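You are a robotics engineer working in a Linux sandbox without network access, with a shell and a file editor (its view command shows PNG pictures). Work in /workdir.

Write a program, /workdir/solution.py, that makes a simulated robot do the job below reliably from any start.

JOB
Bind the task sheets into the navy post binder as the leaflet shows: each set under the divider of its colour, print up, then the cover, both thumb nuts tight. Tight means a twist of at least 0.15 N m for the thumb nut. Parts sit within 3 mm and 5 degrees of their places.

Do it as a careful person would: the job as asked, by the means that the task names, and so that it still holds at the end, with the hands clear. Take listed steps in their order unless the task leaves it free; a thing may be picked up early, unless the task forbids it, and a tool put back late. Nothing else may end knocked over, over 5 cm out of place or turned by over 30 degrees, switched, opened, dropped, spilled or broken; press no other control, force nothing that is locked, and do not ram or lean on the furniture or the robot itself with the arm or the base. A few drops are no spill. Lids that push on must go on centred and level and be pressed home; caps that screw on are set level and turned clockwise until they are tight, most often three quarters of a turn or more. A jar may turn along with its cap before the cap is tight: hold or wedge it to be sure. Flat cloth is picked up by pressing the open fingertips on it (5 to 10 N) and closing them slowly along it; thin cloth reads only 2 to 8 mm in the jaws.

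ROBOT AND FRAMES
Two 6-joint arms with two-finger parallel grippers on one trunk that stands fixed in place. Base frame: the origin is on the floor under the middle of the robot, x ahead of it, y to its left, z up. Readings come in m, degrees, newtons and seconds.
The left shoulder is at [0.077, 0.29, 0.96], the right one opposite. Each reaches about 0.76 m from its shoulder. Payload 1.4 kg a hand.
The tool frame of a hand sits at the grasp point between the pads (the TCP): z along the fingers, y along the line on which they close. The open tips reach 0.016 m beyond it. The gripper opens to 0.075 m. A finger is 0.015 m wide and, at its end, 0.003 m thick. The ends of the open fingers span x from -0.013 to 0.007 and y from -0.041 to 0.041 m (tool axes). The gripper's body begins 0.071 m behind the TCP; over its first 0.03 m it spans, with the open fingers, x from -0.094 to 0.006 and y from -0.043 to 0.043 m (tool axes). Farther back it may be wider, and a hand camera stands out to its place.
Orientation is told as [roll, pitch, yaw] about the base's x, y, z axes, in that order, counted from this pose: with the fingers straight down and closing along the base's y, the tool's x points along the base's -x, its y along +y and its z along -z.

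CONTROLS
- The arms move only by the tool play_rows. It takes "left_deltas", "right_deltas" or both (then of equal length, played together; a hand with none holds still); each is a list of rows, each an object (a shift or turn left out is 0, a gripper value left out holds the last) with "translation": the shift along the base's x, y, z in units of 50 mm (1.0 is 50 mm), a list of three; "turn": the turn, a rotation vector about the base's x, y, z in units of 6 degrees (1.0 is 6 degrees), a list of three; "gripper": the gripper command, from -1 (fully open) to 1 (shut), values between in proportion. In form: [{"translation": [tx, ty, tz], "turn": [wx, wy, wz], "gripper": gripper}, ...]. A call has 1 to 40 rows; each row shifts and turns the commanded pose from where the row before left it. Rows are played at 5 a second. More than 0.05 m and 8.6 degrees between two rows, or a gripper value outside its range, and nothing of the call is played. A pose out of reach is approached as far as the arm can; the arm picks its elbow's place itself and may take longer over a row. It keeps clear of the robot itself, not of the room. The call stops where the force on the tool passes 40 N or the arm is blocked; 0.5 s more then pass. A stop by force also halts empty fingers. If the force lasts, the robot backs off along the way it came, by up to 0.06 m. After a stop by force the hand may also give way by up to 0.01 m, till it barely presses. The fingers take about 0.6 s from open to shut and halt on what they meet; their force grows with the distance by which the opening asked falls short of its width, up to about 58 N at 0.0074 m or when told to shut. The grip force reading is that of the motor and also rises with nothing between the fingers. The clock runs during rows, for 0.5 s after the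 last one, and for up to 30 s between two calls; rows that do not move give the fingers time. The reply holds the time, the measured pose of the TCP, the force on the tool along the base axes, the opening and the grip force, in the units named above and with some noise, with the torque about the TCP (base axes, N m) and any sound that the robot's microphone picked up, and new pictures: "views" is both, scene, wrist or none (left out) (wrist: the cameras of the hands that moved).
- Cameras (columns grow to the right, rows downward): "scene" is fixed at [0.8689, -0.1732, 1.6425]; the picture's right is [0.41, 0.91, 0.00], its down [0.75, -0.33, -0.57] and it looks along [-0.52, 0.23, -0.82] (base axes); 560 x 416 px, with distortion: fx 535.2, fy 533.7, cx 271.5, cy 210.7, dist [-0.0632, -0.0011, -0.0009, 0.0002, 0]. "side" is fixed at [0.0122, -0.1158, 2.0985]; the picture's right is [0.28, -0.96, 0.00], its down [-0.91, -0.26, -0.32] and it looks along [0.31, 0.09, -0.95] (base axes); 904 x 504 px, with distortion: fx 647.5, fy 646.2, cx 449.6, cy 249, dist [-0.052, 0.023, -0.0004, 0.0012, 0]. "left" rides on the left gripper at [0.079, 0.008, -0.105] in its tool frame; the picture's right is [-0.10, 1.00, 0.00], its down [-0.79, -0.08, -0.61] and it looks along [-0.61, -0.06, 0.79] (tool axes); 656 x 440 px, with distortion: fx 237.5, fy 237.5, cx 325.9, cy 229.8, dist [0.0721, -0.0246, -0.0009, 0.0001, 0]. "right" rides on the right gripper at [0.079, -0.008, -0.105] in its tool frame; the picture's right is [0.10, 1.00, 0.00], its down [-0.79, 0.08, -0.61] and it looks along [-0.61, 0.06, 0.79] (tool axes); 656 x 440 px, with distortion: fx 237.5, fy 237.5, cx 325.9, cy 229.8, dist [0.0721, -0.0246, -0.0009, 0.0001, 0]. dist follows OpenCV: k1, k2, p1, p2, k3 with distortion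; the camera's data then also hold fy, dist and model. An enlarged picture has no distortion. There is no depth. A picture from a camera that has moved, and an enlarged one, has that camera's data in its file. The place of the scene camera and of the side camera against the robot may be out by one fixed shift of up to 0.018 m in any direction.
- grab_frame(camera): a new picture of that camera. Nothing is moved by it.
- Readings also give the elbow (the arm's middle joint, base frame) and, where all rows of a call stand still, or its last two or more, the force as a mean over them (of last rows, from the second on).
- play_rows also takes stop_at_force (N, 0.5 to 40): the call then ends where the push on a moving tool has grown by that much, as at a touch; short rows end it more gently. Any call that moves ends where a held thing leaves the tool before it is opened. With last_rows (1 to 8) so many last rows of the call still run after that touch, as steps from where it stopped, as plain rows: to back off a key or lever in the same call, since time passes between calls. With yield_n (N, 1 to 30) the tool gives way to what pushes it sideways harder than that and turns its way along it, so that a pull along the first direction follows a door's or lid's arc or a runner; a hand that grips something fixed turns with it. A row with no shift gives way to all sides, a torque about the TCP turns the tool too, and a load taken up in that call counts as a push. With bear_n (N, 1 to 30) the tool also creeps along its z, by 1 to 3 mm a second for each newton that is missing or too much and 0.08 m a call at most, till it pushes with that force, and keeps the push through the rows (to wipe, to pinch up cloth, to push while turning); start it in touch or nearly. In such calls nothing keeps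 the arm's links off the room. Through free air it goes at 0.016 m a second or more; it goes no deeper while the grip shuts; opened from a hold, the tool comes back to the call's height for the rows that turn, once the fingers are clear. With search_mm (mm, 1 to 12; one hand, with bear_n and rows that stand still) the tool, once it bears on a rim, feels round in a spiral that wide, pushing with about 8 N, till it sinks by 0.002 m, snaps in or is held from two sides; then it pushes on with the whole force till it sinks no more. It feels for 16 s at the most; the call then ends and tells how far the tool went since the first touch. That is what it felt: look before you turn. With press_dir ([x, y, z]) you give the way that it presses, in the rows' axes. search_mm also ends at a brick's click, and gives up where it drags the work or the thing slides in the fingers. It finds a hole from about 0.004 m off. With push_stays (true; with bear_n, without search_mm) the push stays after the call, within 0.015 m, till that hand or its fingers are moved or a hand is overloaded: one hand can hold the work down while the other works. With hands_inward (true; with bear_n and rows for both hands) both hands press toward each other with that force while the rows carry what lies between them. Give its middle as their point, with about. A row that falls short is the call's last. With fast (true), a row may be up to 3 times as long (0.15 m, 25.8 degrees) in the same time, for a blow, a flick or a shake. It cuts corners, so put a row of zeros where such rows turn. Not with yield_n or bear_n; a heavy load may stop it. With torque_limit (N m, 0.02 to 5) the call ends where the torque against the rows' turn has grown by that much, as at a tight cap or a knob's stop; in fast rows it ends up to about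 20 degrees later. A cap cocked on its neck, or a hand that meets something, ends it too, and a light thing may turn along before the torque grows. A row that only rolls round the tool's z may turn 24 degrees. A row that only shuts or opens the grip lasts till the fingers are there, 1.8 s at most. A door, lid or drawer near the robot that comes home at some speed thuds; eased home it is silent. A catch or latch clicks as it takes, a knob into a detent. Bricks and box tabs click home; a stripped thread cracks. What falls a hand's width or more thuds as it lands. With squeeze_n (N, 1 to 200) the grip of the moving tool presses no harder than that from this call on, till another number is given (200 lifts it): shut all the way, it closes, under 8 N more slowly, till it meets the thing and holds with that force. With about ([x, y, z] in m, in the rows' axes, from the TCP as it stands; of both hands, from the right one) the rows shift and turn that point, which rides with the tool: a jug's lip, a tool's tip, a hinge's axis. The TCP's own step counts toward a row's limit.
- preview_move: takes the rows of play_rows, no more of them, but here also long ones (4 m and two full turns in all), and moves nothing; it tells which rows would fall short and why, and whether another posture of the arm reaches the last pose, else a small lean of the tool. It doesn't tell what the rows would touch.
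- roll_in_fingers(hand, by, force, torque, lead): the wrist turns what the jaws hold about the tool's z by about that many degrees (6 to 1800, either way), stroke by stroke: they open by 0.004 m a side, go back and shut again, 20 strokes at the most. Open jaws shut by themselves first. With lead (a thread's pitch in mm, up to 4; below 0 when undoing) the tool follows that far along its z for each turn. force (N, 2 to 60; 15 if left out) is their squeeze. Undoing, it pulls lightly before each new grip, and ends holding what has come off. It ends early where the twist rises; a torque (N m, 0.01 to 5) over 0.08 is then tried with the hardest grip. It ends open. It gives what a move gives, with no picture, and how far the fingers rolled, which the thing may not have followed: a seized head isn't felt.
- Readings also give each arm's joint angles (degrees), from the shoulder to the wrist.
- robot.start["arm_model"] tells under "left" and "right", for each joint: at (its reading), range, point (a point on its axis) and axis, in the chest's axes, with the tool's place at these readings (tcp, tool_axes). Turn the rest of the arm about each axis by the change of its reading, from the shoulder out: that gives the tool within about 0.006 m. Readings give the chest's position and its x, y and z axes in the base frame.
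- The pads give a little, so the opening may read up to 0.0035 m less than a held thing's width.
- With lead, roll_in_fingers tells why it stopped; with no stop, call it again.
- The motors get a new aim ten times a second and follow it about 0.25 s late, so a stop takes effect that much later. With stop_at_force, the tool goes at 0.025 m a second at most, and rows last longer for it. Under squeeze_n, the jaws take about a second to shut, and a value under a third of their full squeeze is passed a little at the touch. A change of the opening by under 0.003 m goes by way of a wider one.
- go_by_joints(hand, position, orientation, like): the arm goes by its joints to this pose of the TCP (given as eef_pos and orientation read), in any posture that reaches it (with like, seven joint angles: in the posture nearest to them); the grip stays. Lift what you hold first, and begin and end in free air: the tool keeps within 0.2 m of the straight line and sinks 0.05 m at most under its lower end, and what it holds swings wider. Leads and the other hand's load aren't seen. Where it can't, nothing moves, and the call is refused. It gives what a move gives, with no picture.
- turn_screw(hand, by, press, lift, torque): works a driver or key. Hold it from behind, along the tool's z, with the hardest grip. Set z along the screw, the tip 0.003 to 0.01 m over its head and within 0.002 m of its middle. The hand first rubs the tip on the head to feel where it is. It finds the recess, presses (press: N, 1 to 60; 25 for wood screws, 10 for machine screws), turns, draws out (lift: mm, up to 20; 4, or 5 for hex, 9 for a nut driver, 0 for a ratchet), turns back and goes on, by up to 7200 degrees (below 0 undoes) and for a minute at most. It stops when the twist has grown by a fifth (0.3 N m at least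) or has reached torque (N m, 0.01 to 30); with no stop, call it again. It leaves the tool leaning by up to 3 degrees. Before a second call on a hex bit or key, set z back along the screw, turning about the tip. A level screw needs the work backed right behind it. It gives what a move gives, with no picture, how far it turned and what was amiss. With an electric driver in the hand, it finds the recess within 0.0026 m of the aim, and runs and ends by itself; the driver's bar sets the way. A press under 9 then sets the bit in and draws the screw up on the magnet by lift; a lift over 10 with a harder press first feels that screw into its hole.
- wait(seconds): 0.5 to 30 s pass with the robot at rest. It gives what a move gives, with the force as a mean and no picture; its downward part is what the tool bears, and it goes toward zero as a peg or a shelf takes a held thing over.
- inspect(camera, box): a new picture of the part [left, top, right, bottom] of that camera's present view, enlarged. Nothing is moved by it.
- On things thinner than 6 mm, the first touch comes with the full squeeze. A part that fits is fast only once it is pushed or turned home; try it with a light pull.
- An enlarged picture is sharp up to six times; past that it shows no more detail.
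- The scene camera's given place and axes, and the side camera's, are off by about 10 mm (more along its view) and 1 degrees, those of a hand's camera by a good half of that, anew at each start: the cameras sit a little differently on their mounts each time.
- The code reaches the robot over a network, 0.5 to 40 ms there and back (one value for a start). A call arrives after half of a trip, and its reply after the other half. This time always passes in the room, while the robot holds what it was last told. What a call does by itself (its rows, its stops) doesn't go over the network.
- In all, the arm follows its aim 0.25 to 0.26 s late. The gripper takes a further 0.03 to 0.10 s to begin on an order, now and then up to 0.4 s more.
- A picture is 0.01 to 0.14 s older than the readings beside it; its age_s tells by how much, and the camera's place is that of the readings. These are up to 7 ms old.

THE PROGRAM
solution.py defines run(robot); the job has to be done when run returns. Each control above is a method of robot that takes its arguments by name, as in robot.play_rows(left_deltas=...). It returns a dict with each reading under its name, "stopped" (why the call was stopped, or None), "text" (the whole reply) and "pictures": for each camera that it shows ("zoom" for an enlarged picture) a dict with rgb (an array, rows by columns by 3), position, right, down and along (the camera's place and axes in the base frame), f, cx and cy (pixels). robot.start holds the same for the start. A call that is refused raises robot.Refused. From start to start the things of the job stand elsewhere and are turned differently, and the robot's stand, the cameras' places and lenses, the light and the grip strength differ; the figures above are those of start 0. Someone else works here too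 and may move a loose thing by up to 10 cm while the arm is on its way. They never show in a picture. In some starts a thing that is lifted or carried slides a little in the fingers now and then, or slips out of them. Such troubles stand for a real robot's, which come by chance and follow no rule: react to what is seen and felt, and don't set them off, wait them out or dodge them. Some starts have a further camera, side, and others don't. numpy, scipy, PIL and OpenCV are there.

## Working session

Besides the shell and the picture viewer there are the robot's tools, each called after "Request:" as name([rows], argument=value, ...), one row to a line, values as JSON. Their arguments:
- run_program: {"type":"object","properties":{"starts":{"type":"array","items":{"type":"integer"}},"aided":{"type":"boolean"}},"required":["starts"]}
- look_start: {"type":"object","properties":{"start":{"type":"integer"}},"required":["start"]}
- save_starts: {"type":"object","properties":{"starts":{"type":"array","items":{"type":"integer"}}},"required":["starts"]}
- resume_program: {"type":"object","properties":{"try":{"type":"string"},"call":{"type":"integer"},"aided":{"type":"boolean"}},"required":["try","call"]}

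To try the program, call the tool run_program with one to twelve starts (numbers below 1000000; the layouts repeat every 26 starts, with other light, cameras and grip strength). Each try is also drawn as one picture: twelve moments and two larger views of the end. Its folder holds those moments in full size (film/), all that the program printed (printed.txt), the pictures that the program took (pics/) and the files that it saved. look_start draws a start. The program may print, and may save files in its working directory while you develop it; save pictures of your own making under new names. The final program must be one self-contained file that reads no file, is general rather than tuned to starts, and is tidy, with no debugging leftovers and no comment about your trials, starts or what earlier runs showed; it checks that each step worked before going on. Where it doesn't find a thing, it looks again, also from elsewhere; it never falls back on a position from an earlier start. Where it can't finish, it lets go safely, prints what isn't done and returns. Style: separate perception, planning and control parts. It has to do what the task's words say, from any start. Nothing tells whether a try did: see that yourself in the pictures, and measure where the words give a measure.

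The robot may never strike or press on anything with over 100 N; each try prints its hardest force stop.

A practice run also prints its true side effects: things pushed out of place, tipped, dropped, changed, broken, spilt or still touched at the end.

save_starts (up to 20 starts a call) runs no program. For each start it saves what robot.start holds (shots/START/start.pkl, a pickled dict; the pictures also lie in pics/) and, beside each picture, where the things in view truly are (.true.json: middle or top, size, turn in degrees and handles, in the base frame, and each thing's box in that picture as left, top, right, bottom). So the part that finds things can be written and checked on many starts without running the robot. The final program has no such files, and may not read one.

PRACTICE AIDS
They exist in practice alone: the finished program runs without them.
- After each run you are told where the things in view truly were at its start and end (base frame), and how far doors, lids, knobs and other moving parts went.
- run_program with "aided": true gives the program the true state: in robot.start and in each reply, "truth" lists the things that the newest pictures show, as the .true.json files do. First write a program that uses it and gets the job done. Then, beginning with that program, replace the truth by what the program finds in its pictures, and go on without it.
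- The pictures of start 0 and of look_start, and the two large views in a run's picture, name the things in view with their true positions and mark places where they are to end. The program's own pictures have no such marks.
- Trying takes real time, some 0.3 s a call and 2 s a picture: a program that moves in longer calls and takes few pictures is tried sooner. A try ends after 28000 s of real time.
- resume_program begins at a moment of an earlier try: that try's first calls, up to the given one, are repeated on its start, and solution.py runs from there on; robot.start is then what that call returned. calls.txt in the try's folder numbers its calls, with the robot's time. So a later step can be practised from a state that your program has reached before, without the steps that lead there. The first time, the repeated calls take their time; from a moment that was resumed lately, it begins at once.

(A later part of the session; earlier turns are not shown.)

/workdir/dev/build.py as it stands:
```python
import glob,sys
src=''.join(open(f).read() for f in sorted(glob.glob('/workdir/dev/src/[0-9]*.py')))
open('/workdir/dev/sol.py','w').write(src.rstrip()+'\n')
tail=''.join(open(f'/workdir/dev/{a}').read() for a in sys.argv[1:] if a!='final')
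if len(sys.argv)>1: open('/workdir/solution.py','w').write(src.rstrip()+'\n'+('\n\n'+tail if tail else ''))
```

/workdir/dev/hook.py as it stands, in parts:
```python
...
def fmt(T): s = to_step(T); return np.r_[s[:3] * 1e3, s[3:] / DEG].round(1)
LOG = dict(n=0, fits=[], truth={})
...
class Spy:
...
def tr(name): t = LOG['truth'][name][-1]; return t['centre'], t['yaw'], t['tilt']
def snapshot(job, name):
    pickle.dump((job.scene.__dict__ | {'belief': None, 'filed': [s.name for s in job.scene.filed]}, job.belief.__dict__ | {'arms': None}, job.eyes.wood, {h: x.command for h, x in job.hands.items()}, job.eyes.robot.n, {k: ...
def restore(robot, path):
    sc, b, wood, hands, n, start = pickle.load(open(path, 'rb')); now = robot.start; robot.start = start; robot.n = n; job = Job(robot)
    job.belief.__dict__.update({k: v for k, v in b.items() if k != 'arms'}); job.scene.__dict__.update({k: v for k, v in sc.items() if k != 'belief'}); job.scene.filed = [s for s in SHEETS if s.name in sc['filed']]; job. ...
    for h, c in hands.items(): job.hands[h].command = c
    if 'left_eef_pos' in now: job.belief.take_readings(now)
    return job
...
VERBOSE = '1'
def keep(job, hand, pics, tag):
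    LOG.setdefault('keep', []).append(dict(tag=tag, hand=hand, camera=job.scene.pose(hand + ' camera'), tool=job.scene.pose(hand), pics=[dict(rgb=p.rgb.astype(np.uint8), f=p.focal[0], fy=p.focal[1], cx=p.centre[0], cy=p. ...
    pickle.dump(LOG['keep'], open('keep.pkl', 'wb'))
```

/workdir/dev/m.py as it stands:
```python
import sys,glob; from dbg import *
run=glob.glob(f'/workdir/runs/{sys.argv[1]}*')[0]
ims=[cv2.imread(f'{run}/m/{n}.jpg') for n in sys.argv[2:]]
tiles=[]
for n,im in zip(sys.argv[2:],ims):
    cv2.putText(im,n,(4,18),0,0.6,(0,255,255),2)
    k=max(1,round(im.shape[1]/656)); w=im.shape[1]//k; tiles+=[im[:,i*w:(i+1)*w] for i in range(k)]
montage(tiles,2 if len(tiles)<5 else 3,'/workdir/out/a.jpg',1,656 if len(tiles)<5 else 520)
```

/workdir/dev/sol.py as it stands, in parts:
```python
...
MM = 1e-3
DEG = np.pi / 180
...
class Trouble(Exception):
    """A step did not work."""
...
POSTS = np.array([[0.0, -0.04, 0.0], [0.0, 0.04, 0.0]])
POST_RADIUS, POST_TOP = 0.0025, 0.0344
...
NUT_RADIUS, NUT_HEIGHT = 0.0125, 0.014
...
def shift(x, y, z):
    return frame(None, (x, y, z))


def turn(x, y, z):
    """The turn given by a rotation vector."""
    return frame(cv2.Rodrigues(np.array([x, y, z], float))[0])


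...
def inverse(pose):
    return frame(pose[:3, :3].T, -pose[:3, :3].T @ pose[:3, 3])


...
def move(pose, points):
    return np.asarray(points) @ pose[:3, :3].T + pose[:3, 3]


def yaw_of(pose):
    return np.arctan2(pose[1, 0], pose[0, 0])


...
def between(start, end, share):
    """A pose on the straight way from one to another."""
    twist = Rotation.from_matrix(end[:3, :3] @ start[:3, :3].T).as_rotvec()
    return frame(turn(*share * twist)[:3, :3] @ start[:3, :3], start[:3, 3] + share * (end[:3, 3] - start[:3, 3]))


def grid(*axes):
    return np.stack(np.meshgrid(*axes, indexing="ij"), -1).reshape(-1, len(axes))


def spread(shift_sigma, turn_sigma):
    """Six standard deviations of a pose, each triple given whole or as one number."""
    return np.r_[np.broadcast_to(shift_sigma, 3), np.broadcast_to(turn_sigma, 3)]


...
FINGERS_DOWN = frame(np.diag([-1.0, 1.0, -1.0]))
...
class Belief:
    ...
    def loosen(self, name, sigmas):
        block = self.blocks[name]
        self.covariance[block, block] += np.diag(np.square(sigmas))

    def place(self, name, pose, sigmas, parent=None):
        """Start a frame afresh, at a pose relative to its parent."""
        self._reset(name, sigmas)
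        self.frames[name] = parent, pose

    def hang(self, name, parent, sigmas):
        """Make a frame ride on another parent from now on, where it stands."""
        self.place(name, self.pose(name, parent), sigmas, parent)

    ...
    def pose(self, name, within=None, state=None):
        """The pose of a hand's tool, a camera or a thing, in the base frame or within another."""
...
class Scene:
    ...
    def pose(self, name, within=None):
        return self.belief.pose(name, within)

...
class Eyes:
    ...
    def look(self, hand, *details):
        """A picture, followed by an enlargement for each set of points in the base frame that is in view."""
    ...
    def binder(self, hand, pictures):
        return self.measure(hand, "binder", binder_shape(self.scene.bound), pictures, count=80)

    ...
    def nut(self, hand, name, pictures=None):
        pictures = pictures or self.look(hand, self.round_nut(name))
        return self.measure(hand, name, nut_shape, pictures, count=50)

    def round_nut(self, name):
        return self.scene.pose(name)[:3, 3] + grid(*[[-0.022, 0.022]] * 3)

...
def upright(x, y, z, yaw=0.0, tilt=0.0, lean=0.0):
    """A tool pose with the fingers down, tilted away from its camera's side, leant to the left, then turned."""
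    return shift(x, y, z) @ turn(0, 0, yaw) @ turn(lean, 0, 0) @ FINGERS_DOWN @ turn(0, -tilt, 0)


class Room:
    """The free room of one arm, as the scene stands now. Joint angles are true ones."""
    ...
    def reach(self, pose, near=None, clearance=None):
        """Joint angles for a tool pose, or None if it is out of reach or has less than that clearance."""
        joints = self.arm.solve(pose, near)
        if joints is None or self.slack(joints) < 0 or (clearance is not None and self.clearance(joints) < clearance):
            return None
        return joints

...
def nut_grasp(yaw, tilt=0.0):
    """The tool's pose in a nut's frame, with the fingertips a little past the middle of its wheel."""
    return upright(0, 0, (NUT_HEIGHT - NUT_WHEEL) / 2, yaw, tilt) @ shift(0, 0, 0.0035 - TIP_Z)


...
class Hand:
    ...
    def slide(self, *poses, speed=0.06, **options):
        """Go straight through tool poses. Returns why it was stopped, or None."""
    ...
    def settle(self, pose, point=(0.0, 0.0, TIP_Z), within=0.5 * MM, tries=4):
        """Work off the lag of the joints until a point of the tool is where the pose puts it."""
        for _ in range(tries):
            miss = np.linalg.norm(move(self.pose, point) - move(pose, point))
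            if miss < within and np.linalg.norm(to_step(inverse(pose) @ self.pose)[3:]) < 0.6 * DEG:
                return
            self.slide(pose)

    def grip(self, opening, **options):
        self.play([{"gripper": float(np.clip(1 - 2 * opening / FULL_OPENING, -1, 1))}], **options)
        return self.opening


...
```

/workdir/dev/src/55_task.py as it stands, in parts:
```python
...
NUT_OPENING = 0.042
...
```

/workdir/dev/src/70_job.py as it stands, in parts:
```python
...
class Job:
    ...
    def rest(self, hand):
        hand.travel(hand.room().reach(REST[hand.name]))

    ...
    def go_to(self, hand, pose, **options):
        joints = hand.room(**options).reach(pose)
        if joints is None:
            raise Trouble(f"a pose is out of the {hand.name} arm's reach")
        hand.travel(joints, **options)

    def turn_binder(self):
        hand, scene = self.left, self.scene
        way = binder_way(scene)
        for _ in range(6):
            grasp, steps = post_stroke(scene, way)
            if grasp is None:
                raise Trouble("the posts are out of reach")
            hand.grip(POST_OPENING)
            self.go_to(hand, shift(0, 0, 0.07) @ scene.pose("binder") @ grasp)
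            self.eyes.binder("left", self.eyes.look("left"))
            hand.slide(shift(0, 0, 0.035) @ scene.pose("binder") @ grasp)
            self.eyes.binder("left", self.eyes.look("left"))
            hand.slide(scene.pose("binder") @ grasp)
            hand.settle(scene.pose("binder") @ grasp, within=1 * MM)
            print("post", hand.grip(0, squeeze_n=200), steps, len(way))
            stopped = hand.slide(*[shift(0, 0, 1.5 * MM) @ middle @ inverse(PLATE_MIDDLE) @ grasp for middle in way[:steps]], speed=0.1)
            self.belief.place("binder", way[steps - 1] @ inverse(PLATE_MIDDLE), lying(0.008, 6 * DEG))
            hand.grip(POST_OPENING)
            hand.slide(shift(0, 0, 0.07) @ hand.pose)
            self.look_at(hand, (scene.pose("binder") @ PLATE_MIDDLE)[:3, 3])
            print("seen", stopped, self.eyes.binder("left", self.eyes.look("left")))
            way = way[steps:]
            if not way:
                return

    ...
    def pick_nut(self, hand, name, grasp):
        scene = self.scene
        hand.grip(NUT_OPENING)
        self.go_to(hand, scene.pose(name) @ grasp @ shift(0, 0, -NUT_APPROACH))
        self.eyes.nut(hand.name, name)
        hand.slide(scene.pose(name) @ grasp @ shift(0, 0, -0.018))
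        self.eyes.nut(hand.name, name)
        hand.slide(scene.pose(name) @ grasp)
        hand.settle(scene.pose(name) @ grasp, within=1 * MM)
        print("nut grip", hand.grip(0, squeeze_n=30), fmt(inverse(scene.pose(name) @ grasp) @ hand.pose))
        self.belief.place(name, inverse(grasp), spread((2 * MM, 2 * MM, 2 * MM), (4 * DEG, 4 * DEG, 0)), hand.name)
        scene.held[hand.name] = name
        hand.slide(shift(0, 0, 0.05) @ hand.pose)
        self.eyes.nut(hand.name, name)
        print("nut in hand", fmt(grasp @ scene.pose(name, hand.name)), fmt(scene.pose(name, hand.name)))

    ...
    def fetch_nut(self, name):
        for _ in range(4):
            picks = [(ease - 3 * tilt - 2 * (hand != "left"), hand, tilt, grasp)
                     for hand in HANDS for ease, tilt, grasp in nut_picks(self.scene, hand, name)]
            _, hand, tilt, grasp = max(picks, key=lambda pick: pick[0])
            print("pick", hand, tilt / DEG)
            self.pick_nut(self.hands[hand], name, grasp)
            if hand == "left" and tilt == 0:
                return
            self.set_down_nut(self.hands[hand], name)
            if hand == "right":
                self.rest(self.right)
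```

```bash
cd /workdir; cat > dev/e3.py <<'E'
def run(robot):
    global VERBOSE; VERBOSE = ''
    job = restore(Spy(robot), '/workdir/runs/015_start2/rolled.snap'); sc = job.scene; E = job.eyes; hand = job.left
    name = 'nut 1'; post = POSTS[0]
    def at(yaw, dz=0): return shift(*(sc.pose(name)[:3, 3] + [0, 0, dz])) @ nut_grasp(yaw * DEG)
    def nuts(): return [(t['centre'], t['yaw'], t['tilt']) for t in LOG['truth']['thumb nut'][-2:] if t['centre'][1] > .3][-1:], tr('navy post binder')
    yaw = 70; stops = 0
    for k in range(12):
        c = hand.pose[:3, 3]; out = []; b0 = tr('navy post binder')[1]
        while yaw > -70:
            s = hand.slide(upright(*c, (yaw - 35) * DEG), speed=.28, torque_limit=.25); yaw -= 35
            out.append(hand.reply['left_wrist_torque'][2])
            if s: print(hand.reply['left_wrist_torque'], hand.reply['left_ft_force'], fmt(inverse(upright(*c, yaw * DEG)) @ hand.pose)); break
        yaw = yaw_of(hand.pose @ FINGERS_DOWN) / DEG
        hand.grip(.034); sc.held['left'] = None; job.belief.hang(name, 'binder', spread(.002, (.03, .03, 0)))
        hand.slide(*[upright(*c, y * DEG) for y in np.linspace(yaw, 70, 4)[1:]], speed=.28); yaw = 70
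        p = E.look('left', E.round_nut(name)); keep(job, 'left', p, 'rolled'); E.nut('left', name, p); print(k, out, nuts())
        stops += bool(s)
        if stops > 1 or abs(tr('navy post binder')[1] - b0) > 5: break
        hand.settle(at(70), within=.001)
        hand.grip(0, squeeze_n=25); job.belief.hang(name, 'left', spread(.001, .01))
        snapshot(job, f'rolled{k}')
E
python3 dev/build.py hook.py e3.py
```

```text
(no output)
```

Request:
resume_program(try="015_start2", call=406, aided=true)

```text
start 2: the program ran to its end; ended at 860 s after 142 calls; force stops 0; side effects: none; picture: runs/016_start2/film.png
truly, at the start (base frame, m): navy post binder middle [0.424, 0.223, 0.767], turned 160.0 degrees; yellow task sheet set middle [0.413, -0.12, 0.83], turned -75.0 degrees; yellow divider middle [0.414, -0.212, 0.837], turned 90.0 degrees; pink task sheet set middle [0.413, -0.182, 0.83], turned -75.0 degrees; pink divider middle [0.413, -0.026, 0.837], turned 90.0 degrees; blue task sheet set middle [0.413, -0.058, 0.83], turned -75.0 degrees; blue divider middle [0.413, -0.15, 0.837], turned 90.0 degrees; navy binder cover middle [0.413, -0.089, 0.841], turned -76.0 degrees; thumb nut middle [0.497, 0.005, 0.763], turned -168.0 degrees; thumb nut middle [0.345, -0.268, 0.757], turned 48.0 degrees; desk sorter middle [0.413, -0.097, 0.776], turned -90.0 degrees; binder leaflet middle [0.672, 0.172, 0.883], turned -90.0 degrees; highlighter cap middle [0.559, -0.361, 0.759], turned 178.0 degrees; glue stick cap middle [0.59, -0.14, 0.831], turned -90.0 degrees; highlighter middle [0.562, -0.313, 0.759], turned 177.0 degrees; glue stick middle [0.59, -0.14, 0.793], turned -90.0 degrees
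truly, at the end (base frame, m): navy post binder middle [0.39, 0.411, 0.767], turned -82.0 degrees; yellow task sheet set middle [0.389, 0.415, 0.756], turned -82.0 degrees; yellow divider middle [0.39, 0.408, 0.759], turned -82.0 degrees; pink task sheet set middle [0.389, 0.416, 0.763], turned -82.0 degrees; pink divider middle [0.391, 0.409, 0.766], turned -82.0 degrees; navy binder cover middle [0.39, 0.411, 0.775], turned -82.0 degrees; thumb nut middle [0.341, 0.472, 0.783], turned -44.0 degrees; thumb nut middle [0.345, -0.268, 0.757], turned 48.0 degrees; highlighter cap middle [0.559, -0.361, 0.759], turned 178.0 degrees; highlighter middle [0.562, -0.313, 0.759], turned 177.0 degrees; binder leaflet middle [0.672, 0.172, 0.883], turned -90.0 degrees; number 7 TASK UPDATE-labelled sheet middle [0.792, 0.534, 0.752], its own corners [[0.647, 0.643, 0.751], [0.641, 0.433, 0.751], [0.938, 0.425, 0.751], [0.944, 0.635, 0.752]], 100% lying open; marker pen cap middle [0.604, -0.351, 0.759], turned 2.0 degrees; number 2 ADMIN-labelled sheet middle [0.792, 0.552, 0.75], its own corners [[0.653, 0.67, 0.75], [0.635, 0.461, 0.75], [0.931, 0.435, 0.75], [0.949, 0.644, 0.75]], 100% lying open; desk sorter middle [0.413, -0.097, 0.776], turned -90.0 degrees; marker pen middle [0.602, -0.303, 0.759], turned 3.0 degrees
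0 [0.1, 0.09, 0.08, 0.04] ([([0.378, 0.488, 0.786], 43.0, 0)], ([0.418, 0.421, 0.767], -90.0, 0))
snap rolled0 call 417
1 [0.02, 0.1, 0.06, 0.09] ([([0.377, 0.489, 0.785], -93.0, 0)], ([0.417, 0.422, 0.767], -90.0, 0))
snap rolled1 call 428
2 [0.09, 0.07, 0.11, 0.05] ([([0.376, 0.489, 0.785], 133.0, 0)], ([0.417, 0.422, 0.767], -89.0, 0))
snap rolled2 call 441
3 [0.11, 0.06, 0.06, 0.08] ([([0.375, 0.489, 0.785], -4.0, 0)], ([0.416, 0.423, 0.767], -89.0, 0))
snap rolled3 call 452
4 [0.07, 0.09, 0.08, 0.1] ([([0.374, 0.49, 0.784], -138.0, 0)], ([0.416, 0.423, 0.767], -89.0, 0))
snap rolled4 call 463
5 [0.08, 0.05, 0.1, 0.08] ([([0.374, 0.49, 0.784], 88.0, 0)], ([0.415, 0.424, 0.767], -89.0, 0))
snap rolled5 call 476
6 [0.06, 0.07, 0.1, 0.09] ([([0.373, 0.49, 0.784], -47.0, 0)], ([0.415, 0.424, 0.767], -89.0, 0))
snap rolled6 call 488
7 [0.06, 0.07, 0.09, 0.08] ([([0.372, 0.49, 0.784], 178.0, 0)], ([0.414, 0.424, 0.767], -89.0, 0))
snap rolled7 call 500
8 [0.06, 0.05, 0.05, 0.04] ([([0.371, 0.491, 0.783], 43.0, 0)], ([0.413, 0.425, 0.767], -89.0, 0))
snap rolled8 call 511
  STOP 515 play_rows stopped in row 8 (left hand): the held thing left the tool; the commanded pose is now the measured one
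[0.01, -0.04, -0.01] [-2.3, -1.0, -0.1] [-5.3 -0.6  2.3  1.  -1.3  3.1]
  m10 left nut 1: False 0.23 164 d [-10.    3.4  -4.1  -0.1   1.7   0.2]
9 [0.1, 0.19, 0.37, -0.01] ([([0.353, 0.492, 0.783], -51.0, 0)], ([0.397, 0.427, 0.767], -87.0, 0))
snap rolled9 call 524
  m11 left nut 1: False 0.26 172 d [ 2.4 -3.7  1.9 -0.2 -1.1  0.1]
10 [0.06, 0.05, 0.07, 0.04] ([([0.341, 0.472, 0.783], -46.0, 0)], ([0.39, 0.411, 0.767], -82.0, 0))
snap rolled10 call 537
  m12 left nut 1: False 0.24 142 d [13.3 -6.1  6.7 -1.3 -1.8  0.1]
11 [0.06, 0.05, 0.08, 0.06] ([([0.341, 0.472, 0.783], -44.0, 0)], ([0.39, 0.411, 0.767], -82.0, 0))
snap rolled11 call 548
```

```bash
cd /workdir; python3 - <<'E'
def sub(f,a,b):
    s=open(f).read(); assert a in s,(f,a); open(f,'w').write(s.replace(a,b))
s=open('dev/src/55_task.py').read().rstrip()+'''


def nut_on_post(post, height):
    """A nut's pose in the binder's frame, with its foot so high over a post's tip."""
    return shift(*post) @ shift(0, 0, POST_TOP + NUT_HEIGHT / 2 + height)


def nut_stroke(scene, name, nut, grasp, longest):
    """Angles about a nut's axis, falling, through which the left hand can turn it; empty if there are none."""
    room = Room(scene, "left", without=("binder", "desk", name), opening=NUT_OPENING)
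    room.load = None
    angles = np.arange(180, -180, -10) * DEG - yaw_of(nut @ grasp @ FINGERS_DOWN)
    runs, joints = [[]], None
    for angle in angles:
        joints = room.reach(nut @ turn(0, 0, angle) @ grasp, joints, clearance=0.012)
        if joints is None:
            runs.append([])
        else:
            runs[-1].append(angle)
    run = max(runs, key=len)
    spare = max(0, len(run) - 1 - round(longest / (10 * DEG)))
    return run[spare // 2:len(run) - (spare + 1) // 2]


'''
open('dev/src/55_task.py','w').write(s)
s=open('dev/src/70_job.py').read().rstrip()+'''

    def seat_nut(self, name, post):
        hand, scene = self.left, self.scene
        angles = nut_stroke(scene, name, scene.pose("binder") @ nut_on_post(post, 0), scene.pose("left", name), 160 * DEG)

        def tool(height, angle=angles[0]):
            return scene.pose("binder") @ nut_on_post(post, height) @ turn(0, 0, angle) @ scene.pose("left", name)

        def miss():
            return move(scene.pose(name, "binder"), [0, 0, -NUT_HEIGHT / 2]) - post - [0, 0, POST_TOP]

        self.go_to(hand, tool(0.045))
        self.eyes.binder("left", self.eyes.look("left"))
        for _ in range(4):
            hand.slide(tool(0.026))
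            self.belief.loosen(name, spread((3 * MM, 0.5 * MM, 3 * MM), 2 * DEG))
            pictures = self.eyes.look("left", move(scene.pose("binder"), post + grid([-.02, .02], [-.02, .02], [.025, .075])))
            self.eyes.binder("left", pictures)
            self.eyes.nut("left", name, pictures)
            hand.slide(tool(0.008))
            pressed, trace = 0, []
            for _ in range(20):
                aside, height = np.linalg.norm(miss()[:2]), miss()[2]
                trace.append(f"{aside * 1e3:.1f}/{height * 1e3:.1f}")
                if height < -2.5 * MM or pressed > 3:
                    break
                sink = height > 4 * MM or aside < 0.8 * MM or height < -1 * MM
                pressed += bool(sink and height < 1 * MM)
                hand.slide(between(hand.pose, tool(height - 3 * MM * sink), 0.75))
            self.belief.loosen(name, spread(1 * MM, 1 * DEG))
            self.eyes.nut("left", name)
            print(" ".join(trace), miss() * 1e3, fmt(scene.pose(name, "binder")))
            if miss()[2] < -1.8 * MM:
                return [angle - angles[0] for angle in angles]
            hand.slide(shift(0, 0, 0.012) @ hand.pose)
        raise Trouble("the nut does not go onto its post")

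    def screw_nut(self, name, post, angles):
        hand, scene = self.left, self.scene
        home, turned = scene.pose(name)[:3, 3], 0.0
        for _ in range(30):
            axis, held = scene.pose(name)[:3, 3], hand.pose
            poses = [shift(*axis + share * np.clip(home - axis, -2 * MM, 2 * MM) * [1, 1, 0]) @ turn(0, 0, angle - angles[0]) @ shift(*-axis) @ held
                     for share, angle in zip(np.linspace(0, 1, len(angles)), angles)]
            stopped = hand.slide(*poses[1:], speed=0.3, torque_limit=0.2)
            torque = hand.reply["left_wrist_torque"][2]
            hand.grip(0.034)
            scene.held["left"] = None
            seat = scene.pose(name, "binder")
            self.belief.place(name, shift(*post) @ shift(0, 0, seat[2, 3]), spread((0.2 * MM, 0.2 * MM, 1 * MM), (1 * DEG, 1 * DEG, 0)), "binder")
            self.belief.loosen("binder", spread((3 * MM, 3 * MM, 0), (0, 0, 4 * DEG)))
            angles = nut_stroke(scene, name, shift(*scene.pose(name)[:3, 3]), nut_grasp(0), 200 * DEG)
            start = lambda angle: shift(*scene.pose(name)[:3, 3]) @ nut_grasp(angle)
            now = yaw_of(hand.pose @ FINGERS_DOWN)
            hand.slide(*[start(angle) for angle in np.linspace(now, angles[0], 8)[1:]], speed=0.3)
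            pictures = self.eyes.look("left")
            self.eyes.binder("left", pictures)
            self.eyes.nut("left", name, pictures)
            print(round(angles[0] / DEG), round(angles[-1] / DEG), round(now / DEG), torque, fmt(scene.pose(name, "binder"))[:3], fmt(scene.pose("binder"))[[0, 1, 5]], [(t['centre'], t['yaw'], t['tilt']) for t in LOG['truth']['thumb nut'][-2:] if t['centre'][1] > .3], tr('navy post binder')[1])
            if stopped:
                return
            hand.settle(start(angles[0]), within=1.2 * MM)
            hand.grip(0, squeeze_n=200)
            self.belief.hang(name, "left", spread(1 * MM, 1 * DEG))


'''
s=s.replace('if hand == "left" and tilt == 0:','if hand == "left":').replace('squeeze_n=30','squeeze_n=200')
open('dev/src/70_job.py','w').write(s)
E
cat > dev/e3.py <<'E'
def run(robot):
    global VERBOSE; VERBOSE = ''
    job = restore(Spy(robot), '/workdir/runs/012_start2/filed.snap'); sc = job.scene; E = job.eyes; hand = job.left
    for name, post in zip(('nut 1', 'nut 0'), POSTS[::-1]):
        job.belief.loosen(name, spread(.004, 0))
        job.fetch_nut(name)
        angles = job.seat_nut(name, post)
        job.screw_nut(name, post, angles); print(hand.reply['text'][-200:])
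        hand.slide(shift(0, 0, .05) @ hand.pose); snapshot(job, name)
    job.rest(hand)
E
python3 dev/build.py hook.py e3.py
```

```text
(no output)
```

Request:
resume_program(try="012_start2", call=262, aided=true)

```text
start 2: the program ran to its end; ended at 1404 s after 423 calls; force stops 1, the hardest at 40 N; side effects: binder back is still touched; binder cover is still touched; picture: runs/017_start2/film.png
truly, at the start (base frame, m): navy post binder middle [0.424, 0.223, 0.767], turned 160.0 degrees; yellow task sheet set middle [0.413, -0.12, 0.83], turned -75.0 degrees; yellow divider middle [0.414, -0.212, 0.837], turned 90.0 degrees; pink task sheet set middle [0.413, -0.182, 0.83], turned -75.0 degrees; pink divider middle [0.413, -0.026, 0.837], turned 90.0 degrees; blue task sheet set middle [0.413, -0.058, 0.83], turned -75.0 degrees; blue divider middle [0.413, -0.15, 0.837], turned 90.0 degrees; navy binder cover middle [0.413, -0.089, 0.841], turned -76.0 degrees; thumb nut middle [0.497, 0.005, 0.763], turned -168.0 degrees; thumb nut middle [0.345, -0.268, 0.757], turned 48.0 degrees; desk sorter middle [0.413, -0.097, 0.776], turned -90.0 degrees; binder leaflet middle [0.672, 0.172, 0.883], turned -90.0 degrees; highlighter cap middle [0.559, -0.361, 0.759], turned 178.0 degrees; glue stick cap middle [0.59, -0.14, 0.831], turned -90.0 degrees; highlighter middle [0.562, -0.313, 0.759], turned 177.0 degrees; glue stick middle [0.59, -0.14, 0.793], turned -90.0 degrees
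truly, at the end (base frame, m): navy post binder middle [0.284, 0.588, 0.936], turned 117.0 degrees; yellow task sheet set middle [0.295, 0.585, 0.934], turned 117.0 degrees; yellow divider middle [0.29, 0.589, 0.931], turned 117.0 degrees; pink task sheet set middle [0.289, 0.584, 0.937], turned 117.0 degrees; pink divider middle [0.284, 0.589, 0.933], turned 118.0 degrees; blue task sheet set middle [0.283, 0.584, 0.94], turned 118.0 degrees; blue divider middle [0.278, 0.588, 0.936], turned 118.0 degrees; navy binder cover middle [0.276, 0.587, 0.938], turned 118.0 degrees; thumb nut middle [0.453, 0.527, 0.757], turned 159.0 degrees; thumb nut middle [0.344, 0.364, 0.757], turned -16.0 degrees; highlighter cap middle [0.559, -0.361, 0.759], turned 178.0 degrees; highlighter middle [0.562, -0.313, 0.759], turned 177.0 degrees; marker pen cap middle [0.604, -0.351, 0.759], turned 2.0 degrees; desk sorter middle [0.413, -0.097, 0.776], turned -90.0 degrees; marker pen middle [0.602, -0.303, 0.759], turned 3.0 degrees
truly, parts that move: stapler arm turns from 0 (shut) to 9 (open) degrees: -0 at the start, -0 to -0 on the way, -0 at the end
 0. 0. 0. 0. 0.]
  m74 left nut 0: False 0.38 78 d [ 1.7 11.6 -0.2  0.2  0.1  1.1]
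130 -70 -69 0.14 [  0.  -40.   29.8] [422.3 480.8 -90. ] [([0.453, 0.527, 0.757], 159.0, 180), ([0.33, 0.459, 0.783], -49.0, 0)] -92.0
  m75 left binder: False 0.00 0 d [0. 0. 0. 0. 0. 0.]
  m76 left nut 0: False 0.38 65 d [-4.7 14.7 -1.1 -0.1  0.1 -3.2]
130 -70 -69 0.15 [  0.  -40.   30.4] [422.3 480.8 -90. ] [([0.453, 0.527, 0.757], 159.0, 180), ([0.33, 0.459, 0.783], -49.0, 0)] -92.0
  m77 left binder: False 0.00 0 d [0. 0. 0. 0. 0. 0.]
  m78 left nut 0: False 0.31 97 d [ 4.8 -1.9  0.9 -0.   0.1  3.3]
130 -70 -69 0.14 [  0.  -40.   30.3] [422.3 480.8 -90. ] [([0.453, 0.527, 0.757], 159.0, 180), ([0.33, 0.459, 0.783], -49.0, 0)] -92.0
  m79 left binder: False 0.00 0 d [0. 0. 0. 0. 0. 0.]
  m80 left nut 0: False 0.34 35 d [-24.7   7.1   0.8   0.1  -0.  -16.1]
130 -70 -69 0.17 [  0.  -40.   29.9] [422.3 480.8 -90. ] [([0.453, 0.527, 0.757], 159.0, 180), ([0.332, 0.463, 0.783], -51.0, 0)] -94.0
  m81 left binder: False 0.00 0 d [0. 0. 0. 0. 0. 0.]
  m82 left nut 0: False 0.33 91 d [10.1 -4.3 -0.8 -0.1  0.1  6.5]
130 -70 -69 0.19 [  0.  -40.   29.6] [422.3 480.8 -90. ] [([0.453, 0.527, 0.757], 159.0, 180), ([0.331, 0.46, 0.783], -51.0, 0)] -94.0
  m83 left binder: False 0.00 0 d [0. 0. 0. 0. 0. 0.]
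  m84 left nut 0: False 0.30 52 d [-12.4  13.4  -0.3  -0.    0.   -8.2]
130 -70 -69 0.09 [  0.  -40.   29.8] [422.3 480.8 -90. ] [([0.453, 0.527, 0.757], 159.0, 180), ([0.33, 0.46, 0.783], -50.0, 0)] -94.0
  m85 left binder: False 0.00 0 d [0. 0. 0. 0. 0. 0.]
  m86 left nut 0: False 0.50 86 d [ 4.9 -5.8  3.1 -0.3  0.1  3.7]
130 -70 -70 0.11 [  0.  -40.   29.8] [422.3 480.8 -90. ] [([0.453, 0.527, 0.757], 159.0, 180), ([0.332, 0.463, 0.783], -51.0, 0)] -94.0
  m87 left binder: False 0.00 0 d [0. 0. 0. 0. 0. 0.]
  m88 left nut 0: False 0.35 97 d [ 1.  -6.1  0.5  0.   0.1  0.8]
130 -70 -69 0.12 [  0.  -40.   30.8] [422.3 480.8 -90. ] [([0.453, 0.527, 0.757], 159.0, 180), ([0.332, 0.463, 0.783], -52.0, 0)] -96.0
  m89 left binder: False 0.00 0 d [0. 0. 0. 0. 0. 0.]
  m90 left nut 0: False 0.19 30 d [-21.9   1.9   0.3   0.4  -0.1 -14.2]
130 -70 -69 0.15 [  0.  -40.   30.2] [422.3 480.8 -90. ] [([0.453, 0.527, 0.757], 159.0, 180), ([0.331, 0.463, 0.783], -52.0, 0)] -96.0
oints allow a turn about the tool's z of: [220.0, -20.0]
chest position: [-0.0001, -0.0002, 0.9601]
chest axes: [[1.0, 0.0, 0.0], [0.0, 1.0, 0.0], [0.0, 0.0, 1.0]]
stops so far: 1, the hardest at 40 N
snap nut 0 call 684
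```

```bash
cd /workdir; cat runs/017*/printed.txt
```

```text
pick left 29.999999999999996
nut grip 0.0219 [ 1.9  2.8 -0.1 -0.5  0.4  0.4]
nut in hand [ 1.3  0.5  1.9  0.4 -1.1 -0. ] [  -1.1   -0.2   13.3   39.2 -146.7  -10.4]
  m4 left binder: False 0.56 56 d [-1.1 -5.1 -0.6 -0.6  0.   0.6]
  m5 left binder: False 0.58 84 d [-1.4 -2.9  1.6 -0.8  0.3 -0.8]
1.6/8.1 1.4/5.7 0.5/2.8 0.4/1.1 0.1/-0.6 0.0/-0.9 0.8/-1.6 1.1/-2.3 0.8/-2.8 [-0.54 -0.48 -2.74] [ -0.4  39.6  38.7   1.3   0.8 149.8]
  m8 left binder: False 0.00 0 d [0. 0. 0. 0. 0. 0.]
  m9 left nut 1: False 0.57 81 d [ 7.5 -6.2  4.5 -0.1 -0.4 -4. ]
140 80 -69 0.07 [ 0.  40.  33.8] [422.8 481.2 -90. ] [([0.463, 0.494, 0.786], -100.0, 40)] -90.0
  m10 left binder: False 0.00 0 d [0. 0. 0. 0. 0. 0.]
  m11 left nut 1: False 0.48 86 d [-5.6  8.4  7.2 -0.4  0.7  2.3]
140 80 80 0.03 [-0.  40.  35.3] [422.8 481.2 -90. ] [([0.451, 0.511, 0.757], 166.0, 180)] -90.0
  m12 left binder: False 0.00 0 d [0. 0. 0. 0. 0. 0.]
  m13 left nut 1: False 0.40 87 d [-8.1  4.3  3.2  1.1  0.   4.5]
140 80 81 0.06 [-0.  40.  33.9] [422.8 481.2 -90. ] [([0.451, 0.511, 0.757], 166.0, 180)] -90.0
  m14 left binder: False 0.00 0 d [0. 0. 0. 0. 0. 0.]
  m15 left nut 1: False 0.47 74 d [-11.5   1.1  -1.5   0.3  -0.2   7.3]
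140 80 81 0.13 [ 0. 40. 34.] [422.8 481.2 -90. ] [([0.451, 0.512, 0.757], 165.0, 180)] -90.0
  m16 left binder: False 0.00 0 d [0. 0. 0. 0. 0. 0.]
  m17 left nut 1: False 0.44 75 d [-7.8  6.7 -0.   0.2  0.4  4.6]
140 80 81 0.11 [ 0. 40. 35.] [422.8 481.2 -90. ] [([0.451, 0.514, 0.757], 163.0, 180)] -91.0
  STOP 331 play_rows stopped in row 3 (left hand): the force on the tool passed its limit at 40 N (the readings are from after the stop); the commanded pose is now the measured one
  m18 left binder: False 0.00 0 d [0. 0. 0. 0. 0. 0.]
  m19 left nut 1: False 0.48 62 d [-14.    1.8  -5.6   0.6  -1.6   9.8]
140 80 131 0.02 [ 0. 40. 37.] [422.8 481.2 -90. ] [([0.451, 0.514, 0.757], 163.0, 180)] -91.0
 joints allow a turn about the tool's z of: [230.0, 0.0]
chest position: [-0.0001, -0.0002, 0.9601]
chest axes: [[1.0, 0.0, 0.0], [0.0, 1.0, 0.0], [0.0, 0.0, 1.0]]
stops so far: 1, the hardest at 40 N
snap nut 1 call 335
pick right 0.0
nut grip 0.0217 [-1.1  0.   0.2 -0.   0.  -0. ]
nut in hand [-2.1  1.   0.5 -0.2  0.2 -0. ] [   2.3    0.4   14.   -23.5 -178.3   -0.4]
set down [310.   99.3 754.2  -0.3   0.1  -5.2]
pick left 0.0
nut grip 0.0234 [-0.1 -0.9 -0.   0.1 -0.1 -0.1]
nut in hand [-0.1 -0.1  0.7  1.2  0.5 -0. ] [   0.1   -0.1   13.8    0.  -179.5    1.9]
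  m27 left binder: False 0.95 39 d [-2.  -1.9 -1.4 -0.6 -0.1 -3.3]
  m28 left binder: False 1.00 22 d [-1.5 -0.9  1.4  0.   0.1 -1.4]
1.2/7.9 1.0/4.6 0.3/2.4 0.3/-0.5 0.6/-1.1 0.4/-1.6 0.5/-2.0 0.6/-2.4 [ 0.54  0.23 -2.37] [   0.5  -39.8   39.     0.     0.3 -160.1]
  m31 left binder: False 0.00 0 d [0. 0. 0. 0. 0. 0.]
  m32 left nut 0: False 0.32 97 d [11.  14.2  0.2 -0.  -0.   7. ]
130 -70 -49 0.05 [  0.  -40.   40.8] [422.3 480.8 -90. ] [([0.451, 0.514, 0.757], 163.0, 180), ([0.35, 0.47, 0.783], -39.0, 0)] -91.0
  m33 left binder: False 0.00 0 d [0. 0. 0. 0. 0. 0.]
  m34 left nut 0: False 0.42 75 d [  9.6 -15.9  -0.4  -0.4  -0.1   6. ]
130 -70 -70 0.06 [  0.  -40.   40.5] [422.3 480.8 -90. ] [([0.451, 0.514, 0.757], 163.0, 180), ([0.349, 0.469, 0.783], -40.0, 0)] -91.0
  m35 left binder: False 0.00 0 d [0. 0. 0. 0. 0. 0.]
  m36 left nut 0: False 0.40 87 d [ 6.6 -6.3  0.7 -0.  -0.2  4.2]
130 -70 -69 0.03 [  0.  -40.   38.3] [422.3 480.8 -90. ] [([0.451, 0.514, 0.757], 163.0, 180), ([0.349, 0.469, 0.783], -40.0, 0)] -91.0
  m37 left binder: False 0.00 0 d [0. 0. 0. 0. 0. 0.]
  m38 left nut 0: False 0.49 82 d [ 5.7 -6.7 -1.7 -0.8 -0.7  3. ]
130 -70 -69 0.02 [  0.  -40.   37.2] [422.3 480.8 -90. ] [([0.451, 0.514, 0.757], 163.0, 180), ([0.349, 0.469, 0.783], -40.0, 0)] -91.0
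  m39 left binder: False 0.00 0 d [0. 0. 0. 0. 0. 0.]
  m40 left nut 0: False 0.29 63 d [-28.5   5.8  -0.1  -0.1  -0.2 -18.3]
130 -70 -69 0.04 [  0.  -40.   34.5] [422.3 480.8 -90. ] [([0.452, 0.516, 0.757], 168.0, 180), ([0.341, 0.469, 0.783], -48.0, 0)] -93.0
  m41 left binder: False 0.00 0 d [0. 0. 0. 0. 0. 0.]
  m42 left nut 0: False 0.33 45 d [ -0.7 -15.6  -0.1  -0.6  -0.4  -0.7]
130 -70 -69 0.06 [  0.  -40.   31.8] [422.3 480.8 -90. ] [([0.451, 0.523, 0.757], 155.0, 180), ([0.325, 0.464, 0.783], -43.0, 0)] -89.0
  m43 left binder: False 0.00 0 d [0. 0. 0. 0. 0. 0.]
  m44 left nut 0: False 0.24 48 d [-30.6  -1.7   0.5   0.2   0.1 -19.8]
130 -70 -69 0.04 [  0.  -40.   29.5] [422.3 480.8 -90. ] [([0.451, 0.523, 0.757], 155.0, 180), ([0.325, 0.464, 0.783], -43.0, 0)] -89.0
  m45 left binder: False 0.00 0 d [0. 0. 0. 0. 0. 0.]
  m46 left nut 0: False 0.46 27 d [-24.6   5.   -0.5   0.6  -0.5 -16.2]
130 -70 -69 0.03 [  0.  -40.   28.4] [422.3 480.8 -90. ] [([0.451, 0.523, 0.757], 155.0, 180), ([0.324, 0.465, 0.783], -43.0, 0)] -89.0
  m47 left binder: False 0.00 0 d [0. 0. 0. 0. 0. 0.]
  m48 left nut 0: False 1.00 13 d [-35.7   4.3   0.7   0.4   0.7 -22.7]
130 -70 -69 -0.01 [  0.  -40.   28.7] [422.3 480.8 -90. ] [([0.451, 0.523, 0.757], 155.0, 180), ([0.324, 0.467, 0.783], -44.0, 0)] -89.0
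  m49 left binder: False 0.00 0 d [0. 0. 0. 0. 0. 0.]
  m50 left nut 0: False 0.38 30 d [-18.9   4.5   0.5   0.1   0.3 -12.1]
130 -70 -69 0.12 [  0.  -40.   29.7] [422.3 480.8 -90. ] [([0.451, 0.523, 0.757], 156.0, 180), ([0.325, 0.471, 0.783], -44.0, 0)] -89.0
  m51 left binder: False 0.00 0 d [0. 0. 0. 0. 0. 0.]
  m52 left nut 0: False 0.48 49 d [ -5.4 -16.3  -1.7  -0.1  -1.1  -4.2]
130 -70 -68 0.09 [  0.  -40.   29.7] [422.3 480.8 -90. ] [([0.451, 0.524, 0.757], 157.0, 180), ([0.326, 0.472, 0.783], -44.0, 0)] -89.0
  m53 left binder: False 0.00 0 d [0. 0. 0. 0. 0. 0.]
  m54 left nut 0: False 0.21 68 d [-22.2 -24.8   0.3   0.    0.4 -14.2]
130 -70 -70 0.09 [  0.  -40.   29.2] [422.3 480.8 -90. ] [([0.452, 0.525, 0.757], 159.0, 180), ([0.329, 0.474, 0.783], -45.0, 0)] -90.0
  m55 left binder: False 0.00 0 d [0. 0. 0. 0. 0. 0.]
  m56 left nut 0: False 0.27 32 d [-11.1 -20.1   0.2   0.    0.1  -7.2]
130 -70 -69 0.07 [  0.  -40.   29.3] [422.3 480.8 -90. ] [([0.453, 0.527, 0.757], 159.0, 180), ([0.334, 0.477, 0.783], -46.0, 0)] -91.0
  m57 left binder: False 0.00 0 d [0. 0. 0. 0. 0. 0.]
  m58 left nut 0: False 0.41 52 d [-23.7 -29.6   1.2  -0.3   0.3 -15.1]
130 -70 -69 0.1 [  0.  -40.   30.2] [422.3 480.8 -90. ] [([0.453, 0.527, 0.757], 159.0, 180), ([0.335, 0.477, 0.783], -46.0, 0)] -91.0
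  m59 left binder: False 0.00 0 d [0. 0. 0. 0. 0. 0.]
  m60 left nut 0: False 0.33 43 d [-19.2   7.8   2.3   0.3   0.2 -12.1]
130 -70 -70 0.04 [  0. -40.  30.] [422.3 480.8 -90. ] [([0.453, 0.527, 0.757], 159.0, 180), ([0.331, 0.474, 0.783], -45.0, 0)] -90.0
  m61 left binder: False 0.00 0 d [0. 0. 0. 0. 0. 0.]
  m62 left nut 0: False 0.30 85 d [-22.3 -26.    0.8   0.1  -0.  -14.3]
130 -70 -69 0.07 [  0.  -40.   28.3] [422.3 480.8 -90. ] [([0.453, 0.527, 0.757], 159.0, 180), ([0.331, 0.473, 0.783], -45.0, 0)] -90.0
  m63 left binder: False 0.00 0 d [0. 0. 0. 0. 0. 0.]
  m64 left nut 0: False 0.48 74 d [-14.4 -18.8   2.2   0.1   0.1  -9.1]
130 -70 -69 0.04 [  0.  -40.   28.7] [422.3 480.8 -90. ] [([0.453, 0.527, 0.757], 159.0, 180), ([0.331, 0.473, 0.783], -45.0, 0)] -90.0
  m65 left binder: False 0.00 0 d [0. 0. 0. 0. 0. 0.]
  m66 left nut 0: False 0.41 29 d [-11.6 -22.9   0.2  -0.1   0.1  -7.6]
130 -70 -69 0.08 [  0.  -40.   29.3] [422.3 480.8 -90. ] [([0.453, 0.527, 0.757], 159.0, 180), ([0.33, 0.473, 0.783], -47.0, 0)] -90.0
  m67 left binder: False 0.00 0 d [0. 0. 0. 0. 0. 0.]
  m68 left nut 0: False 0.20 33 d [-20.9  14.8   0.4  -0.1   0.2 -13.6]
130 -70 -70 0.08 [  0.  -40.   29.6] [422.3 480.8 -90. ] [([0.453, 0.527, 0.757], 159.0, 180), ([0.332, 0.457, 0.783], -49.0, 0)] -92.0
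  m69 left binder: False 0.00 0 d [0. 0. 0. 0. 0. 0.]
  m70 left nut 0: False 0.36 57 d [-8.  18.  -0.4 -0.  -0.3 -5.4]
130 -70 -69 0.11 [  0.  -40.   29.2] [422.3 480.8 -90. ] [([0.453, 0.527, 0.757], 159.0, 180), ([0.331, 0.457, 0.783], -48.0, 0)] -92.0
  m71 left binder: False 0.00 0 d [0. 0. 0. 0. 0. 0.]
  m72 left nut 0: False 0.43 66 d [-7.   5.5 -3.3  0.5  0.5 -4.9]
130 -70 -69 0.11 [  0. -40.  30.] [422.3 480.8 -90. ] [([0.453, 0.527, 0.757], 159.0, 180), ([0.329, 0.459, 0.783], -49.0, 0)] -92.0
  m73 left binder: False 0.00 0 d [0. 0. 0. 0. 0. 0.]
  m74 left nut 0: False 0.38 78 d [ 1.7 11.6 -0.2  0.2  0.1  1.1]
130 -70 -69 0.14 [  0.  -40.   29.8] [422.3 480.8 -90. ] [([0.453, 0.527, 0.757], 159.0, 180), ([0.33, 0.459, 0.783], -49.0, 0)] -92.0
  m75 left binder: False 0.00 0 d [0. 0. 0. 0. 0. 0.]
  m76 left nut 0: False 0.38 65 d [-4.7 14.7 -1.1 -0.1  0.1 -3.2]
130 -70 -69 0.15 [  0.  -40.   30.4] [422.3 480.8 -90. ] [([0.453, 0.527, 0.757], 159.0, 180), ([0.33, 0.459, 0.783], -49.0, 0)] -92.0
  m77 left binder: False 0.00 0 d [0. 0. 0. 0. 0. 0.]
  m78 left nut 0: False 0.31 97 d [ 4.8 -1.9  0.9 -0.   0.1  3.3]
130 -70 -69 0.14 [  0.  -40.   30.3] [422.3 480.8 -90. ] [([0.453, 0.527, 0.757], 159.0, 180), ([0.33, 0.459, 0.783], -49.0, 0)] -92.0
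  m79 left binder: False 0.00 0 d [0. 0. 0. 0. 0. 0.]
  m80 left nut 0: False 0.34 35 d [-24.7   7.1   0.8   0.1  -0.  -16.1]
130 -70 -69 0.17 [  0.  -40.   29.9] [422.3 480.8 -90. ] [([0.453, 0.527, 0.757], 159.0, 180), ([0.332, 0.463, 0.783], -51.0, 0)] -94.0
  m81 left binder: False 0.00 0 d [0. 0. 0. 0. 0. 0.]
  m82 left nut 0: False 0.33 91 d [10.1 -4.3 -0.8 -0.1  0.1  6.5]
130 -70 -69 0.19 [  0.  -40.   29.6] [422.3 480.8 -90. ] [([0.453, 0.527, 0.757], 159.0, 180), ([0.331, 0.46, 0.783], -51.0, 0)] -94.0
  m83 left binder: False 0.00 0 d [0. 0. 0. 0. 0. 0.]
  m84 left nut 0: False 0.30 52 d [-12.4  13.4  -0.3  -0.    0.   -8.2]
130 -70 -69 0.09 [  0.  -40.   29.8] [422.3 480.8 -90. ] [([0.453, 0.527, 0.757], 159.0, 180), ([0.33, 0.46, 0.783], -50.0, 0)] -94.0
  m85 left binder: False 0.00 0 d [0. 0. 0. 0. 0. 0.]
  m86 left nut 0: False 0.50 86 d [ 4.9 -5.8  3.1 -0.3  0.1  3.7]
130 -70 -70 0.11 [  0.  -40.   29.8] [422.3 480.8 -90. ] [([0.453, 0.527, 0.757], 159.0, 180), ([0.332, 0.463, 0.783], -51.0, 0)] -94.0
  m87 left binder: False 0.00 0 d [0. 0. 0. 0. 0. 0.]
  m88 left nut 0: False 0.35 97 d [ 1.  -6.1  0.5  0.   0.1  0.8]
130 -70 -69 0.12 [  0.  -40.   30.8] [422.3 480.8 -90. ] [([0.453, 0.527, 0.757], 159.0, 180), ([0.332, 0.463, 0.783], -52.0, 0)] -96.0
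  m89 left binder: False 0.00 0 d [0. 0. 0. 0. 0. 0.]
  m90 left nut 0: False 0.19 30 d [-21.9   1.9   0.3   0.4  -0.1 -14.2]
130 -70 -69 0.15 [  0.  -40.   30.2] [422.3 480.8 -90. ] [([0.453, 0.527, 0.757], 159.0, 180), ([0.331, 0.463, 0.783], -52.0, 0)] -96.0
oints allow a turn about the tool's z of: [220.0, -20.0]
chest position: [-0.0001, -0.0002, 0.9601]
chest axes: [[1.0, 0.0, 0.0], [0.0, 1.0, 0.0], [0.0, 0.0, 1.0]]
stops so far: 1, the hardest at 40 N
snap nut 0 call 684
```

```bash
cd /workdir; for r in runs/012* runs/013* runs/014* runs/015* runs/016* runs/017*; do echo $r $(wc -l < $r/calls.txt) $(tail -1 $r/calls.txt) $(stat -c %y $r/solution.py | cut -c12-19) $(stat -c %y $r/film.png | cut -c12-19) $(ls -lt --time-style=+%T $r/m 2>/dev/null| sed -n '2p;$p' | awk '{print $6}'); done; python3 dev/m.py 017 5 6 7 9 28 30 32 34; sed -n '290,312p' runs/017*/calls.txt
```

```text
runs/012_start0 293 293 453.1 s play_rows 11:55:36 00:00:00 12:05:43 11:55:40
runs/012_start13 122 122 190.9 s play_rows 11:55:36 00:00:00 11:59:38 11:55:40
runs/012_start2 262 262 406.1 s play_rows 11:55:36 00:00:00 12:04:47 11:55:40
runs/012_start5 256 256 385.9 s play_rows 11:55:38 00:00:00 12:04:08 11:55:42
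runs/013_start2 276 276 426.9 s play_rows 12:09:19 00:00:00
runs/014_start2 320 320 495.2 s inspect 12:19:29 00:00:00 12:20:44 12:19:42
runs/015_start2 406 406 617.9 s play_rows 12:23:17 00:00:00 12:31:13 12:25:38
runs/016_start2 548 548 860.2 s play_rows 12:33:31 00:00:00 12:50:04 12:41:22
runs/017_start2 685 685 1404.1 s play_rows 12:54:25 00:00:00 13:39:02 12:54:41
290 435.7 s play_rows
291 436.5 s play_rows
292 437.2 s play_rows
293 437.2 s grab_frame
294 437.2 s inspect
295 447.6 s play_rows
296 448.8 s play_rows
297 450.0 s play_rows
298 458.6 s play_rows
299 460.1 s play_rows
300 460.1 s grab_frame
301 461.2 s play_rows
302 461.9 s play_rows
303 462.6 s play_rows
304 463.4 s play_rows
305 464.3 s play_rows
306 467.6 s play_rows
307 469.0 s play_rows
308 472.3 s play_rows
309 472.4 s grab_frame
310 473.2 s play_rows
311 473.9 s play_rows
312 474.8 s play_rows
```

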